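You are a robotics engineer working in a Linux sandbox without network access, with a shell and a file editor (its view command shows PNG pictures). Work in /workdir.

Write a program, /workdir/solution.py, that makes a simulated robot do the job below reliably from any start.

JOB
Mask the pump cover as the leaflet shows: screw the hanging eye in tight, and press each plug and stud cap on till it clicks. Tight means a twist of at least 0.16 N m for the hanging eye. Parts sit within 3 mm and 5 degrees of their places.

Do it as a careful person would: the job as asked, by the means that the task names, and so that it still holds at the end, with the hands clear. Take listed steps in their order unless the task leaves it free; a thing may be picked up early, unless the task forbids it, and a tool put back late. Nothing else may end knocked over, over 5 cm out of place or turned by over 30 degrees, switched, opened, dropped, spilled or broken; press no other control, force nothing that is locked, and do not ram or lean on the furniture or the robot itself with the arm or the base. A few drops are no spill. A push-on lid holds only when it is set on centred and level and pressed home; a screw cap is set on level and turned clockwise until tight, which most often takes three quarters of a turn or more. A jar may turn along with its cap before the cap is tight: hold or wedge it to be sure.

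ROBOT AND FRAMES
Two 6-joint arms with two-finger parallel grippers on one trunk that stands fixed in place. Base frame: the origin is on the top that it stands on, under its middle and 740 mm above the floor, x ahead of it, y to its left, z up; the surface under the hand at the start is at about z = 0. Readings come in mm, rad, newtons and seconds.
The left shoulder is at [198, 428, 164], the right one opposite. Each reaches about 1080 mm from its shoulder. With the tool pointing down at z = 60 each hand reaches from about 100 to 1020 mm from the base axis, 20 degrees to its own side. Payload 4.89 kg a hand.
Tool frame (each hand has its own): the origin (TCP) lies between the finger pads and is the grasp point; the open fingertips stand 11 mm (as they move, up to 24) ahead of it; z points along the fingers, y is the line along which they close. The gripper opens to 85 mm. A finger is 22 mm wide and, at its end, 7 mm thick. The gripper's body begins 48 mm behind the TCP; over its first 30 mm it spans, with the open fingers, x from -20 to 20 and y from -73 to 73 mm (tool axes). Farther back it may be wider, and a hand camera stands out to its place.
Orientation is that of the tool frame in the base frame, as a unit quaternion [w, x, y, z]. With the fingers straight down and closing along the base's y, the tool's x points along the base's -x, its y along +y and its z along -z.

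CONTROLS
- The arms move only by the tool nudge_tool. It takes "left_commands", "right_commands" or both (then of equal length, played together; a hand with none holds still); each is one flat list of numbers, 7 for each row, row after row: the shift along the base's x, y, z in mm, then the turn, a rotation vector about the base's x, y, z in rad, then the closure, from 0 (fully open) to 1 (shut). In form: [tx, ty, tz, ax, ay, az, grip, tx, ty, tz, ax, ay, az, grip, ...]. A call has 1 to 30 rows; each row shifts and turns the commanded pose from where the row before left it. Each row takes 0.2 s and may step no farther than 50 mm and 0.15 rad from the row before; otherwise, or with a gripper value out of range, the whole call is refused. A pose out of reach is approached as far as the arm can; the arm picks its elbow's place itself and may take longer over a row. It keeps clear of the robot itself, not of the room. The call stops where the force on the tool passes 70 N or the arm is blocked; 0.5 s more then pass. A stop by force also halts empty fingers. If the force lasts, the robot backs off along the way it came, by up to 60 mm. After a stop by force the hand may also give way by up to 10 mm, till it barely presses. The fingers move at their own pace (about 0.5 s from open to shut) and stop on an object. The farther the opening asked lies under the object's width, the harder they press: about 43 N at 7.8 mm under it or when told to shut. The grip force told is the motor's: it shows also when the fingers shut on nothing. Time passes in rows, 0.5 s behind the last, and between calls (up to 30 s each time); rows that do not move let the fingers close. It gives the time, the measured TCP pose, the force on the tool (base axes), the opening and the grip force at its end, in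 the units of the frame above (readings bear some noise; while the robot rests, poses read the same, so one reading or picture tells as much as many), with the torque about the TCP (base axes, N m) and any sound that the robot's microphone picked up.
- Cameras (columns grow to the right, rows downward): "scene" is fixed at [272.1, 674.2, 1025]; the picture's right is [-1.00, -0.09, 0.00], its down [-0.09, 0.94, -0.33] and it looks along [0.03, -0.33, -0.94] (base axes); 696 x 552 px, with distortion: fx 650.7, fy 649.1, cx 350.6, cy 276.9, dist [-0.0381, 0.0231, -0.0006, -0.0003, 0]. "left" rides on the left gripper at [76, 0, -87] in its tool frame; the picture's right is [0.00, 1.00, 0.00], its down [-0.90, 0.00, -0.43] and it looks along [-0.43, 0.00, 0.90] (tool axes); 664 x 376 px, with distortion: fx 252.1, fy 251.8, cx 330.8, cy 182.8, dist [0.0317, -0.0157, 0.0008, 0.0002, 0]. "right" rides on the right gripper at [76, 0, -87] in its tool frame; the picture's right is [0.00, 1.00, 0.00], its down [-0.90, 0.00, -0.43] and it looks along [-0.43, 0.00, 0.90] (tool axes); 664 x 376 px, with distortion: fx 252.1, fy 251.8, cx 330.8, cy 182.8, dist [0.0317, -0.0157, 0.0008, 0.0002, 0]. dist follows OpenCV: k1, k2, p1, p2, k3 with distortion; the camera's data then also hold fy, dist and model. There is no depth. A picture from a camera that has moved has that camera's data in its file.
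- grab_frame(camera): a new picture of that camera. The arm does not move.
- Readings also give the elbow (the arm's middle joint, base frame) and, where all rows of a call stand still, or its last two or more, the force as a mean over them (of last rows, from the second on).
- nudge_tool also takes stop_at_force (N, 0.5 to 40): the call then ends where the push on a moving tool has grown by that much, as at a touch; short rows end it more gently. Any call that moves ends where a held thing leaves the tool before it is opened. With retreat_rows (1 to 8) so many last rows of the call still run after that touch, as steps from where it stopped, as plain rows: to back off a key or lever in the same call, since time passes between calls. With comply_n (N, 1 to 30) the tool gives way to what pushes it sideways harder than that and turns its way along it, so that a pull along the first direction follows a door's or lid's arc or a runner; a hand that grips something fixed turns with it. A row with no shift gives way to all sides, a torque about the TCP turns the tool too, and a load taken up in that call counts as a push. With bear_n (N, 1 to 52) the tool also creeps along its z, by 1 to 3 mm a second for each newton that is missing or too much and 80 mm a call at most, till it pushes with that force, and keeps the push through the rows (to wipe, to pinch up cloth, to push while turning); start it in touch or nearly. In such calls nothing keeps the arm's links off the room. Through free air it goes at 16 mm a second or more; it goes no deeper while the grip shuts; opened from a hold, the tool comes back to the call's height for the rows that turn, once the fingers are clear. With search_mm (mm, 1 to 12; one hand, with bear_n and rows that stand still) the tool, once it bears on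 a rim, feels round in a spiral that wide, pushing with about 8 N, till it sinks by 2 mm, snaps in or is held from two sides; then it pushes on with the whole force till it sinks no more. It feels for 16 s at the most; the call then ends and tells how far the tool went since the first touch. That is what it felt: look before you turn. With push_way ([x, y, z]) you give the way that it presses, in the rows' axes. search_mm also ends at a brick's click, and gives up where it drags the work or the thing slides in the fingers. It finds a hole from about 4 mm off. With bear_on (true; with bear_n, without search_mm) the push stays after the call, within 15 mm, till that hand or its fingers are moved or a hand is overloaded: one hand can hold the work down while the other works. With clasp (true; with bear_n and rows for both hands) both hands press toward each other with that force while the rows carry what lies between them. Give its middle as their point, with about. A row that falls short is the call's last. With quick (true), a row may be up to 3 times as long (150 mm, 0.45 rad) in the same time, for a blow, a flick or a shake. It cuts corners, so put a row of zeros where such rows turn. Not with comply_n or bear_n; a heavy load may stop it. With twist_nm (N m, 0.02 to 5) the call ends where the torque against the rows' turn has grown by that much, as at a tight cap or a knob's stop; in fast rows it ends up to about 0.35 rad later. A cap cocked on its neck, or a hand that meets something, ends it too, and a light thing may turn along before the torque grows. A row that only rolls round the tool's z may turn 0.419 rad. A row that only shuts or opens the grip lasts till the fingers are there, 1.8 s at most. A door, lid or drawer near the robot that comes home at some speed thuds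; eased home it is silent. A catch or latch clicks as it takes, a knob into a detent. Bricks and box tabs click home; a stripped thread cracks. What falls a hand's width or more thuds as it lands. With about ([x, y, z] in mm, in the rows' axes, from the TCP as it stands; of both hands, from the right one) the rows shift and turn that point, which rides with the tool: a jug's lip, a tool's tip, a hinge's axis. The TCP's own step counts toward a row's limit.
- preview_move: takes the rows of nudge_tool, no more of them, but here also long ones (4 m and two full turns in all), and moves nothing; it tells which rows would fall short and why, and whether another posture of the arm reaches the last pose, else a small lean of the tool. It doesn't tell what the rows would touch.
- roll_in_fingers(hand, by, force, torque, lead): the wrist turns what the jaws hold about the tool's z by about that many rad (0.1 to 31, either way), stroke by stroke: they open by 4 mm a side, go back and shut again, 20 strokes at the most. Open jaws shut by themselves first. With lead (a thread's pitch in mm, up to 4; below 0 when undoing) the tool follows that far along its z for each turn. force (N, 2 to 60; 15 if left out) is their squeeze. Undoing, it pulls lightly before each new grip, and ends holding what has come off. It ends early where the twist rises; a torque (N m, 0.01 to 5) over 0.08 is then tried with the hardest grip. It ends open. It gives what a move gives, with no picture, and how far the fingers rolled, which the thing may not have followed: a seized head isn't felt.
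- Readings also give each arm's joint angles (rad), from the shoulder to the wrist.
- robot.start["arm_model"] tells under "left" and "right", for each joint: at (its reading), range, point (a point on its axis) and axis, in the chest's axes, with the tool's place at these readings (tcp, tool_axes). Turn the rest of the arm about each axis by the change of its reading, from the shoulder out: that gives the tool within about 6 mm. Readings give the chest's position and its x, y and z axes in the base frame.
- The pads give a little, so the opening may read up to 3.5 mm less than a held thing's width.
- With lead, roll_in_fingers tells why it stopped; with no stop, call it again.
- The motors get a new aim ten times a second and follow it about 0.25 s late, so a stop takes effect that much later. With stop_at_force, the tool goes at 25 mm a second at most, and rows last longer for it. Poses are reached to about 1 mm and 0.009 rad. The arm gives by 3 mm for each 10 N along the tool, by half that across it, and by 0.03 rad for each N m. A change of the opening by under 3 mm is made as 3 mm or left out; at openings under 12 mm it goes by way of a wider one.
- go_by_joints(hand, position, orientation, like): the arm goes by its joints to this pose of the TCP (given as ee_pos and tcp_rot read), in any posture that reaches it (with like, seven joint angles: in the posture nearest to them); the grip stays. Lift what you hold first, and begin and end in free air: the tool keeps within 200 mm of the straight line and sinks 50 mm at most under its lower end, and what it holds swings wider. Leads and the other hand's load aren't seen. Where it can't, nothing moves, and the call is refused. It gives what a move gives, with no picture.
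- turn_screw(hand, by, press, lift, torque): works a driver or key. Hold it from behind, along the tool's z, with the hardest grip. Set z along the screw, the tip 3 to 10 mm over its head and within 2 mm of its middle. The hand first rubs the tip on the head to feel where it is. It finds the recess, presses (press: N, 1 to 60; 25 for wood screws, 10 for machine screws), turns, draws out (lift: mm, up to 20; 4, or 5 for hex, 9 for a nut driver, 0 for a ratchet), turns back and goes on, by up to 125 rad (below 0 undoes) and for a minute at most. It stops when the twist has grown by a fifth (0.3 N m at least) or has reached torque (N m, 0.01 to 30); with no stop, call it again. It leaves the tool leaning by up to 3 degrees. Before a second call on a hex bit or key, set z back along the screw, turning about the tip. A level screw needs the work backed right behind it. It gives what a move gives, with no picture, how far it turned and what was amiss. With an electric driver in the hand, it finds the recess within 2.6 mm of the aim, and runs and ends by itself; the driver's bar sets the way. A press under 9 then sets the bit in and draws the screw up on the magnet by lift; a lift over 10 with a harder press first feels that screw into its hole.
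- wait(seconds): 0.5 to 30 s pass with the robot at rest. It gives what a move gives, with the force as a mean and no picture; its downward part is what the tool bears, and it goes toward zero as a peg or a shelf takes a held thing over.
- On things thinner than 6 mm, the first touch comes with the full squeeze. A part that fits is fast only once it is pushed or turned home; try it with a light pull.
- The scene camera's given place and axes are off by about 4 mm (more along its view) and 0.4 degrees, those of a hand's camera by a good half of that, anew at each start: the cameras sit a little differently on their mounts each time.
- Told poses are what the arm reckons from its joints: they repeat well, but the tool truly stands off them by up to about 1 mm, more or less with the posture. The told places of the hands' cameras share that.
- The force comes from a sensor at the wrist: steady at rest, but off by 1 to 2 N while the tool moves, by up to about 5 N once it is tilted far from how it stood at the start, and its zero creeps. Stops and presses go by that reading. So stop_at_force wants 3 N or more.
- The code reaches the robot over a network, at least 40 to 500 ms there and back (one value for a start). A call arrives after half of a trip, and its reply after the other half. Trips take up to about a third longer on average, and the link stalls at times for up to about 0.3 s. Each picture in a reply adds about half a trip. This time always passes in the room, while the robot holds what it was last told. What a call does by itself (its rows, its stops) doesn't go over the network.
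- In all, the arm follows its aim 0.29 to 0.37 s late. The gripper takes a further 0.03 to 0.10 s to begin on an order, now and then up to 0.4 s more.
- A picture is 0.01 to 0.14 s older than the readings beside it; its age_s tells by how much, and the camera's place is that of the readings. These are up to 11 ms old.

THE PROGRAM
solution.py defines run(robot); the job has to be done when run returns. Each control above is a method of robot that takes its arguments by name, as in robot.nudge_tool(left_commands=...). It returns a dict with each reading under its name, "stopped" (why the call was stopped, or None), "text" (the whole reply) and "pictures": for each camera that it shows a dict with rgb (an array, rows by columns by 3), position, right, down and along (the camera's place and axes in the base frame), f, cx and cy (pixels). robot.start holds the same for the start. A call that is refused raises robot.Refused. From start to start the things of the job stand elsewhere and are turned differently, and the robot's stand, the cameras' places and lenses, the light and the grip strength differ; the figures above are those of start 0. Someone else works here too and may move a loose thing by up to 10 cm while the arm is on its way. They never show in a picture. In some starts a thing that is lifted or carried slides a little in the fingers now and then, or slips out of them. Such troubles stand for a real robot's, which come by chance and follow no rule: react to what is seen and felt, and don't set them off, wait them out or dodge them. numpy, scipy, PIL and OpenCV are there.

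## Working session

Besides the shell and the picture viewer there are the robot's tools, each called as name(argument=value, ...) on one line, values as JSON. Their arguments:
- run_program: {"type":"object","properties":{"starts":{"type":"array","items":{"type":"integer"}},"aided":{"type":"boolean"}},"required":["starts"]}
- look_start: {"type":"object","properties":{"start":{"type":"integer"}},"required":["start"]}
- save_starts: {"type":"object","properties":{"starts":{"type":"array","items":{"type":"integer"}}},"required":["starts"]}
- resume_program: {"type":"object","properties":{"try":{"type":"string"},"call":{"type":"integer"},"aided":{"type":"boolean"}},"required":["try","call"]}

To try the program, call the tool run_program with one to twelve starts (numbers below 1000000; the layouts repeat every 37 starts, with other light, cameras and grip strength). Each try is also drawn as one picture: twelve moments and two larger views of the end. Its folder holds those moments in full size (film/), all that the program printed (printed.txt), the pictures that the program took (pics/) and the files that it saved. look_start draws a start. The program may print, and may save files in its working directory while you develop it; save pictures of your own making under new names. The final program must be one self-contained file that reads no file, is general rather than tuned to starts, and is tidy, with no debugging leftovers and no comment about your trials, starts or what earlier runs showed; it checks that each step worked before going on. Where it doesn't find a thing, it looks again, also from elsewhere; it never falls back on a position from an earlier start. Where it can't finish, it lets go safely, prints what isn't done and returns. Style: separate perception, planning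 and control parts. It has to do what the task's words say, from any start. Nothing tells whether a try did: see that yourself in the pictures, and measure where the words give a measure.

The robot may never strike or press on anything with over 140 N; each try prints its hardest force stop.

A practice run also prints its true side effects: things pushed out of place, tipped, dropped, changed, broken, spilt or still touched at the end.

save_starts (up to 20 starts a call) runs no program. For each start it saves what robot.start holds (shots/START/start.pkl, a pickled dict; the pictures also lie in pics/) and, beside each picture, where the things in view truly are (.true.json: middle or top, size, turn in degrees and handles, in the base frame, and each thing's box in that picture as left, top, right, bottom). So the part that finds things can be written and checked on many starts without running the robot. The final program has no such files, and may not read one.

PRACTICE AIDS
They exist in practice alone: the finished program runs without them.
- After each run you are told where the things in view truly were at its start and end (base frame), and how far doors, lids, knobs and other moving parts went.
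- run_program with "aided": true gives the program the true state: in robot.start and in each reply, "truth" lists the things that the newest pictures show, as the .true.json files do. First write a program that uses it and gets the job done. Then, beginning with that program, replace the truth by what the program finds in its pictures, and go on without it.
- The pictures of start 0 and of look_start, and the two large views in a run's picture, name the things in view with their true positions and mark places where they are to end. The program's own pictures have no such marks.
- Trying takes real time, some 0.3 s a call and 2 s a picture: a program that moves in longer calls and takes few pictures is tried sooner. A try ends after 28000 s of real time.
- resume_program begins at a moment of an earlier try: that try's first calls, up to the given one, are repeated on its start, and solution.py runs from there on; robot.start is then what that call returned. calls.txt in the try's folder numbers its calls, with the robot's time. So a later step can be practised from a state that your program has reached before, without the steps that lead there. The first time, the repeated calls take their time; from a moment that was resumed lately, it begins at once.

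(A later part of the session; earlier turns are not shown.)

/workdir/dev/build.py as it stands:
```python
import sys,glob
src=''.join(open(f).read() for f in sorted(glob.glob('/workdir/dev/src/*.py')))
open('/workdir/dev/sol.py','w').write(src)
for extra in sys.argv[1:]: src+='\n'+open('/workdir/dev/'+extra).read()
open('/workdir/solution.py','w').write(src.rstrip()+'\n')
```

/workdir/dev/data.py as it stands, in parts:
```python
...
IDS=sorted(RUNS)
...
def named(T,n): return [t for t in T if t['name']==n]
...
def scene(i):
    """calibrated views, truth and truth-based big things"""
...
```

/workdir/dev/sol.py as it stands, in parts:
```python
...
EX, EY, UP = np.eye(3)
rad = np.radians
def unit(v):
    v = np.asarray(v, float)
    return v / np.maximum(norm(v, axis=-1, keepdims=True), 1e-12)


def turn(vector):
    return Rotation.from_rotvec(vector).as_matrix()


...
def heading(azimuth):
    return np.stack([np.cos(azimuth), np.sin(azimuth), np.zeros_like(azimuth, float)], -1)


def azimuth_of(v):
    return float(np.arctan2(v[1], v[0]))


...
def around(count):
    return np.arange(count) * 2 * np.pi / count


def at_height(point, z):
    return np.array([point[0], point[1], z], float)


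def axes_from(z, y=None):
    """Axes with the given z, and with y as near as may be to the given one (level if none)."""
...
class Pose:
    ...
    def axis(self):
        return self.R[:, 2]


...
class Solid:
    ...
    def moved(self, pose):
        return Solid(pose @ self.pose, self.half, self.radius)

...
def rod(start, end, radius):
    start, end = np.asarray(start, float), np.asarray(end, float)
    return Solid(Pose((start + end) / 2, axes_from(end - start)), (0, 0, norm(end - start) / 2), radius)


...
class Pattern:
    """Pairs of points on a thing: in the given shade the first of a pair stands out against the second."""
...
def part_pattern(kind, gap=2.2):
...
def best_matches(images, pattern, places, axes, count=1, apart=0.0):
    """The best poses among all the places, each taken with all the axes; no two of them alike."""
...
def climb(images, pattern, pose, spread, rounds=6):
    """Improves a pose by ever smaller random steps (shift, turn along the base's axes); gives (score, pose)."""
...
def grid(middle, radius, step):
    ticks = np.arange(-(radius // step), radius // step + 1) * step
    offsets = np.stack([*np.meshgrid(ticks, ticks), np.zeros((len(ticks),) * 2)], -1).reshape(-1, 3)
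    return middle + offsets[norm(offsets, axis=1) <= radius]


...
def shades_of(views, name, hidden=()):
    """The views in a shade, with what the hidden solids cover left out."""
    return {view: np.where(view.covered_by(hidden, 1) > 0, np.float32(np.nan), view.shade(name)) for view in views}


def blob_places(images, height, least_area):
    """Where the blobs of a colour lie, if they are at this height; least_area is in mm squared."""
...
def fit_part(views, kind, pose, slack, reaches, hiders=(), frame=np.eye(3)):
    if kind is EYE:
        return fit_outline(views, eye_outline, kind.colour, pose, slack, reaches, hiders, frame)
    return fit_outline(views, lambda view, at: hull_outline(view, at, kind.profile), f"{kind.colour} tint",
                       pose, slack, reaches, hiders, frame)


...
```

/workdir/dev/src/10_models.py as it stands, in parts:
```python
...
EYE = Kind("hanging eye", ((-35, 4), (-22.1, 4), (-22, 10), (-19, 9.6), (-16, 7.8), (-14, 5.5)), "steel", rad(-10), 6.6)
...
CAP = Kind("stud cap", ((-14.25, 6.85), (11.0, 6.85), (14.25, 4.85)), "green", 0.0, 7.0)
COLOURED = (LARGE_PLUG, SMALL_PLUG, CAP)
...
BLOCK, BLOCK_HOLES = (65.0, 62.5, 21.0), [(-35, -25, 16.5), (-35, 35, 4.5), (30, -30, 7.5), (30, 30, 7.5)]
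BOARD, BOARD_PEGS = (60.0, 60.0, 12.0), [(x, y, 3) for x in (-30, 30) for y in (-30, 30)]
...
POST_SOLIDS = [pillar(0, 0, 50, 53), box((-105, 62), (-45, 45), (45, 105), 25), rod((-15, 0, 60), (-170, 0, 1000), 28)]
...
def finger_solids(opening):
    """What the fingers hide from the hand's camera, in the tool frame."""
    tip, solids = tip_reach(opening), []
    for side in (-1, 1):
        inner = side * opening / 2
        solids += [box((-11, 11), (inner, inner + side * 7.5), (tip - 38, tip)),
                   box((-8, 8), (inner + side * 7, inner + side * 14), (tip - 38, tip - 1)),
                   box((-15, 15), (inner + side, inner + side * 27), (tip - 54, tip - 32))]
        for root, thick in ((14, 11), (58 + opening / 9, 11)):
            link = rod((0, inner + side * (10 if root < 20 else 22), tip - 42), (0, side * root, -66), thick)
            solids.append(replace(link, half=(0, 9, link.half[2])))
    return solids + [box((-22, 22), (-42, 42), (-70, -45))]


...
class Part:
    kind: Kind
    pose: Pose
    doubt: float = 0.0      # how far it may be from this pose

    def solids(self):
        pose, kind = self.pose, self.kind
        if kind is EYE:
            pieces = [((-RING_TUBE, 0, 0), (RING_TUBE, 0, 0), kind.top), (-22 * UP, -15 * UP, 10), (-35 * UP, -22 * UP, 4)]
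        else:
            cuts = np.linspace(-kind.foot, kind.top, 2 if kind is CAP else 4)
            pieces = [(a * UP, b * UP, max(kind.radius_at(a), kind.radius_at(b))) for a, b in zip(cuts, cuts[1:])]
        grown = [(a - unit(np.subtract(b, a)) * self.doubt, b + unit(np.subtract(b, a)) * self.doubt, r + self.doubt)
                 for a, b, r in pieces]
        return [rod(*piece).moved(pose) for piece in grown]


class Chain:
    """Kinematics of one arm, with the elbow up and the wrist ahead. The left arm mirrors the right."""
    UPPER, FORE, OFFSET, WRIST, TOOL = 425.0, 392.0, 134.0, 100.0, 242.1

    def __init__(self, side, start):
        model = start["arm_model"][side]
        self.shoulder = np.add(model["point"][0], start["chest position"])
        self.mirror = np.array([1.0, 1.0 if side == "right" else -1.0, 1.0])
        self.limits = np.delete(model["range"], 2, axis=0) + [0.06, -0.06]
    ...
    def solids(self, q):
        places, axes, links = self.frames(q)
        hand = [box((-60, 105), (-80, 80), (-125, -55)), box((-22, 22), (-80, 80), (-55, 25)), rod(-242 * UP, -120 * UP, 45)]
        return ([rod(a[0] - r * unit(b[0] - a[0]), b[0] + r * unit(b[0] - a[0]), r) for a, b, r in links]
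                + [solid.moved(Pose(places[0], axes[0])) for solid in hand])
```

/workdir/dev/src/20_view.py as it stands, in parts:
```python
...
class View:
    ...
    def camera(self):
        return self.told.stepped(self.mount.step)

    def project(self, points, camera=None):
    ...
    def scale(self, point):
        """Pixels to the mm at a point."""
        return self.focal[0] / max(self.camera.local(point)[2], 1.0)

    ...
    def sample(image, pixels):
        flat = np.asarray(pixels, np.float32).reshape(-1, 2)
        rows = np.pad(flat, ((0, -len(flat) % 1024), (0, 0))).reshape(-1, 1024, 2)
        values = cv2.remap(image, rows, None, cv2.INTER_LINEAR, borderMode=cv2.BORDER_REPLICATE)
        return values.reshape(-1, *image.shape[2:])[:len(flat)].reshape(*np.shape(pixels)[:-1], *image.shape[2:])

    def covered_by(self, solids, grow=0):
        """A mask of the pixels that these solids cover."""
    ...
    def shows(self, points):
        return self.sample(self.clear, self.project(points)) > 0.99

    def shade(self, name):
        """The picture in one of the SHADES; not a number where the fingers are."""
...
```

View /workdir/tmp/a.png

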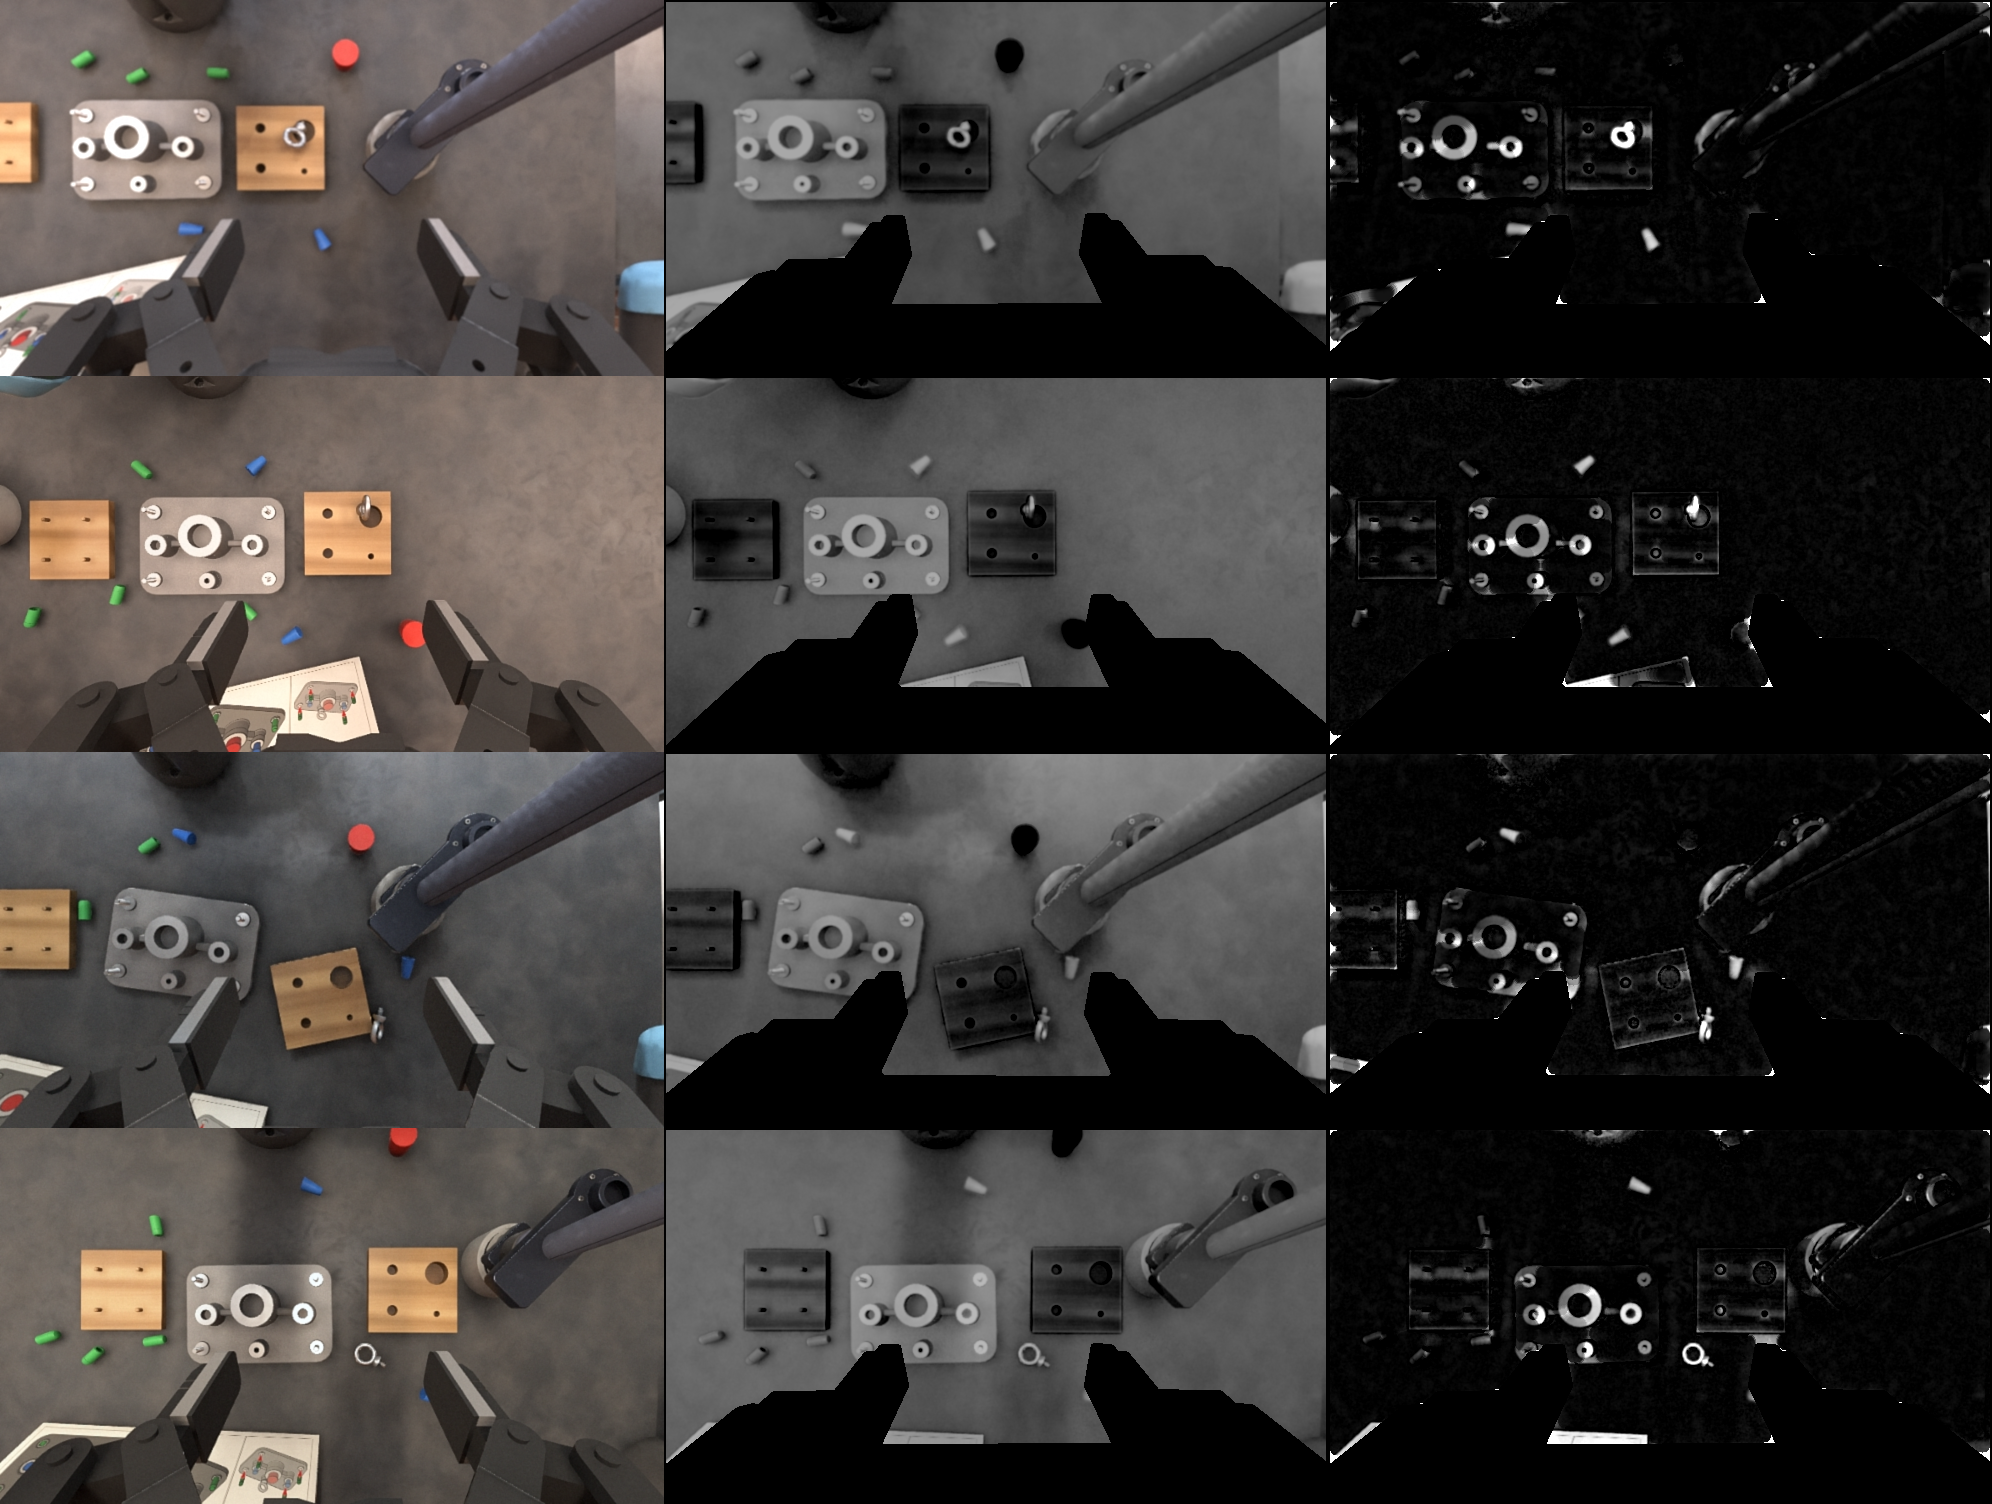

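```bash
cd /workdir && sed -i 's/return solids + \[box((-22, 22), (-42, 42), (-70, -45))\]/return solids + [box((-20, 20), (-42, 42), (-70, -52))]/' dev/src/10_models.py
cat > dev/src/26_parts.py <<'EOF'
# ======================================================================================
# Perception: the loose parts
# ======================================================================================

SUPPORTS = (0.0, BOARD[2], BLOCK[2])    # the heights of what a part may rest on


def sloped(azimuth, slope):
    return heading(azimuth) * np.cos(slope) + UP * np.sin(slope)


def lying_pose(kind, place, azimuth, support=0.0):
    """A part on its side, with its top end toward the azimuth."""
    return Pose(at_height(place, support + kind.rest_height), axes_from(sloped(azimuth, kind.rest_slope)))


@lru_cache(maxsize=None)
def attitudes(kind):
    """Axes that cover all ways in which a part may be turned."""
    ways = [UP, -UP] + [sloped(a, rad(s)) for s in (-60, -30, 0, 30, 60) for a in around(8 if abs(s) == 60 else 14)]
    spins = around(10)[:5] if kind is EYE else [0.0]
    return np.array([axes_from(way) @ turn(UP * spin) for way in ways for spin in spins])


def part_images(views, kind, hidden):
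    """Per view, from 0 to 1, how much each pixel looks like this kind of part."""
    images = shades_of(views, kind.colour, hidden)
    if kind is EYE:
        for view, image in images.items():
            size = int(12 * view.focal[0] / max(view.camera.p[2], 120)) * 2 + 1
            disc = cv2.getStructuringElement(cv2.MORPH_ELLIPSE, (size, size))
            ground = cv2.dilate(cv2.erode(np.nan_to_num(view.shade("steel"), nan=99), disc), disc)
            coloured = cv2.dilate(sum(view.shade(other.colour) > 0.5 for other in COLOURED).astype(np.uint8), np.ones((5, 5)))
            images[view] = np.clip((image - ground) / 1.6, 0, 1) * (coloured == 0)
    return images


def rough_pose(images, kind, seed):
    """The pose near a seed in which a part matches best: (score, pose)."""
    heights = (7, 14, 21, 30, 40, 48) if kind is EYE else kind.rest_height + np.array([0, 6, 12, 21])
    places = np.vstack([grid(at_height(seed, z), 15, 5) for z in heights])
    core = Pattern(kind.colour, np.array([(r * s, 45 * s) for s in heading(around(8)) for r in ((14,) if kind is EYE else (0, 4))]))
    middles = [pose.p for pose in best_matches(images, core, places, np.eye(3)[None], 24 if kind is EYE else 12)]
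    starts = best_matches(images, part_pattern(kind, 3), np.array(middles), attitudes(kind), 4, 16)
    lying = np.array([lying_pose(kind, seed, a).R for a in around(24)])
    starts += best_matches(images, part_pattern(kind, 3), grid(at_height(seed, kind.rest_height), 15, 3), lying)
    spread = np.array([2, 2, 2, 0.15, 0.15, 0.15])
    return max((climb(images, part_pattern(kind), pose, spread) for pose in starts), key=lambda pair: pair[0])


def resting(kind, pose):
    """The stable pose that is close to this one, with its slack for a fit; None if there is none."""
    slope = np.arcsin(np.clip(pose.axis[2], -1, 1))
    if kind is not EYE and abs(slope) > rad(82):
        return Pose(pose.p, axes_from(UP * np.sign(slope))), [5, 5, 5, 0, 0, 0]
    for support in SUPPORTS:
        lying = lying_pose(kind, pose.p, azimuth_of(pose.axis), support)
        if (abs(lying.p[2] - pose.p[2]) < 2.5 and abs(slope - kind.rest_slope) < rad(8)
                and (kind is not EYE or abs(pose.R[2, 1]) < 0.17)):
            return lying, [5, 5, 0, 0, 0, 0.2]
    return None


def hollow(views, pose):
    """How much darker than its body the cap's lower end is, in the view that faces it best; 0 if none does."""
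    end = pose(-UP * CAP.foot)
    view = max(views, key=lambda v: unit(end - v.camera.p) @ pose.axis * v.shows(end) * v.scale(end))
    if unit(end - view.camera.p) @ pose.axis < 0.45 or view.scale(end) < 1:
        return 0.0
    darkness = np.diff(view.sample(view.shade("light"), view.project(np.array([end, pose.p + 5 * pose.axis]))))
    return float(np.nan_to_num(darkness[0]).clip(0, 2) / 2)


def exact_part(views, kind, pose, hiders):
    """Fits a part from a rough pose. It comes out with no doubt where it is seen well and rests stably."""
    starts = [pose] if kind is EYE else [pose, pose @ Pose(np.zeros(3), turn(EX * np.pi))]
    fits = [fit_part(views, kind, start, [4, 4, 4, 0.2, 0.2, 0.2], (3.5, 3, 2, 1.5), hiders) for start in starts]
    fit = max(fits, key=lambda f: f.support + (0.1 * hollow(views, f.pose) if kind is CAP else 0))
    rest = resting(kind, fit.pose)
    if rest:
        settled = fit_part(views, kind, *rest, (2, 1.5, 1.5), hiders)
        if settled.support > fit.support - 0.1:
            return Part(kind, settled.pose, steady=True)
    return Part(kind, fit.pose)


def find_parts(views, kind, hidden, hiders, within):
    """The parts of a kind at the places that within accepts, best first. What is hidden is not searched."""
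    images, found, tried = part_images(views, kind, hidden), [], []
    for _ in range(16):
        seeds = [seed for seed in blob_places(images, kind.rest_height + 5, 150 if kind is EYE else 110)
                 if within(seed) and all(norm(seed - other) > 12 for other in tried)]
        if not seeds:
            break
        seed = max(seeds, key=lambda s: sum(np.exp(-norm(s - other) / 10) for other in seeds))
        score, pose = rough_pose(images, kind, seed)
        tried.append(seed)
        if score > 0.17:
            found.append((score, exact_part(views, kind, pose, hiders)))
            tried.pop() if norm(pose.p - seed) < 12 else None
            for view, image in images.items():
                image *= 1 - view.covered_by(found[-1][1].solids(), 1)
    return sorted(found, key=lambda pair: -pair[0])


EOF
python3 - <<'EOF'
s=open('/workdir/dev/src/10_models.py').read()
s=s.replace('''    doubt: float = 0.0      # how far it may be from this pose
''','''    steady: bool = False    # whether it stands or lies flat, so that its pose is known exactly
''')
a=s.index('        grown = [(a - unit'); b=s.index('class Chain')
s=s[:a]+'        return [rod(*piece).moved(pose) for piece in pieces]\n\n\n'+s[b:]
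open('/workdir/dev/src/10_models.py','w').write(s)
EOF
cat > tmp/p7.py <<'EOF'
import sys,time; sys.path.insert(0,'/workdir/dev')
from data import *
def desc(kind,score,p,T):
    c=p.pose.p-(8*p.pose.axis if kind is EYE else 0); t=min(named(T,kind.name),key=lambda t:norm(c-t['centre'])); d=norm(c-t['centre'])
    tilt=np.degrees(np.arccos(p.pose.axis[2])); dt=tilt-t['tilt']; da=(np.degrees(azimuth_of(p.pose.axis))-t['yaw']+(90 if kind is EYE else 0)+180)%360-180
    if kind is EYE: da=(da+90)%180-90
    return f"{score:.2f}{'s' if p.steady else '?'} {d:.1f}"+(f" t{dt:.0f}" if abs(dt)>3 else '')+(f" a{da:.0f}" if kind in(EYE,CAP) and abs(da)>1.5 else '')
if __name__=='__main__':
  for i in map(int,sys.argv[1:]) if sys.argv[1:] else IDS:
    V,T,S=scene(i); t0=time.time(); o=f'{i}'
    base=S.chain.solids(np.zeros(6))[:2]
    for kind in (EYE,)+COLOURED:
        F=find_parts(V[:5],kind,S.ls+POST_SOLIDS+base+(S.cs if kind is EYE else []),S.cs+S.hs,lambda p:-250<p@S.U<950 and -340<p@S.W<420)
        o+=' | '+', '.join(desc(kind,s,p,T) for s,p in F)
    print(o,f'{time.time()-t0:.1f}s',flush=True)
EOF
python3 dev/build.py; export OMP_NUM_THREADS=1; python3 tmp/p7.py
```

```text
Traceback (most recent call last):
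  File "/workdir/tmp/p7.py", line 13, in <module>
    F=find_parts(V[:5],kind,S.ls+POST_SOLIDS+base+(S.cs if kind is EYE else []),S.cs+S.hs,lambda p:-250<p@S.U<950 and -340<p@S.W<420)
  File "/workdir/dev/sol.py", line 891, in find_parts
    found.append((score, exact_part(views, kind, pose, hiders)))
                         ~~~~~~~~~~^^^^^^^^^^^^^^^^^^^^^^^^^^^
  File "/workdir/dev/sol.py", line 870, in exact_part
    fit = max(fits, key=lambda f: f.support + (0.1 * hollow(views, f.pose) if kind is CAP else 0))
  File "/workdir/dev/sol.py", line 870, in <lambda>
    fit = max(fits, key=lambda f: f.support + (0.1 * hollow(views, f.pose) if kind is CAP else 0))
                                                     ~~~~~~^^^^^^^^^^^^^^^
  File "/workdir/dev/sol.py", line 859, in hollow
    view = max(views, key=lambda v: unit(end - v.camera.p) @ pose.axis * v.shows(end) * v.scale(end))
  File "/workdir/dev/sol.py", line 859, in <lambda>
    view = max(views, key=lambda v: unit(end - v.camera.p) @ pose.axis * v.shows(end) * v.scale(end))
                                                                         ~~~~~~~^^^^^
  File "/workdir/dev/sol.py", line 463, in shows
    return self.sample(self.clear, self.project(points)) > 0.99
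           ~~~~~~~~~~~^^^^^^^^^^^^^^^^^^^^^^^^^^^^^^^^^^
  File "/workdir/dev/sol.py", line 443, in sample
    return values.reshape(-1, *image.shape[2:])[:len(flat)].reshape(*np.shape(pixels)[:-1], *image.shape[2:])
           ~~~~~~~~~~~~~~~~~~~~~~~~~~~~~~~~~~~~~~~~~~~~~~~~~~~~~~~~^^^^^^^^^^^^^^^^^^^^^^^^^^^^^^^^^^^^^^^^^^
TypeError: reshape() takes exactly 1 argument (0 given)
```

```bash
cd /workdir && ls dev dev/src tmp | head -100 && wc -l dev/src/*.py && cat dev/build.py
```

```text
dev:
__pycache__
build.py
cov0.py
data.py
exp.py
lib0.py
sol.py
src
x_preview.py
x_record.py
x_survey.py

dev/src:
00_head.py
10_models.py
20_view.py
22_search.py
24_fit.py
26_parts.py
30_motion.py
40_arm.py

tmp:
a.png
bundle.pkl
cal.pkl
m0.jpg
m1.jpg
m2.jpg
m3.jpg
mont.py
p1.py
p2.py
p3.py
p4.py
p5.py
p6.py
p7.py
sheet.py
t1.py
t2.py
t3.py
t4.py
t5.py
truth.py
  149 dev/src/00_head.py
  216 dev/src/10_models.py
  107 dev/src/20_view.py
  170 dev/src/22_search.py
  150 dev/src/24_fit.py
  105 dev/src/26_parts.py
  137 dev/src/30_motion.py
  117 dev/src/40_arm.py
 1151 total
import sys,glob
src=''.join(open(f).read() for f in sorted(glob.glob('/workdir/dev/src/*.py')))
open('/workdir/dev/sol.py','w').write(src)
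for extra in sys.argv[1:]: src+='\n'+open('/workdir/dev/'+extra).read()
open('/workdir/solution.py','w').write(src.rstrip()+'\n')
```

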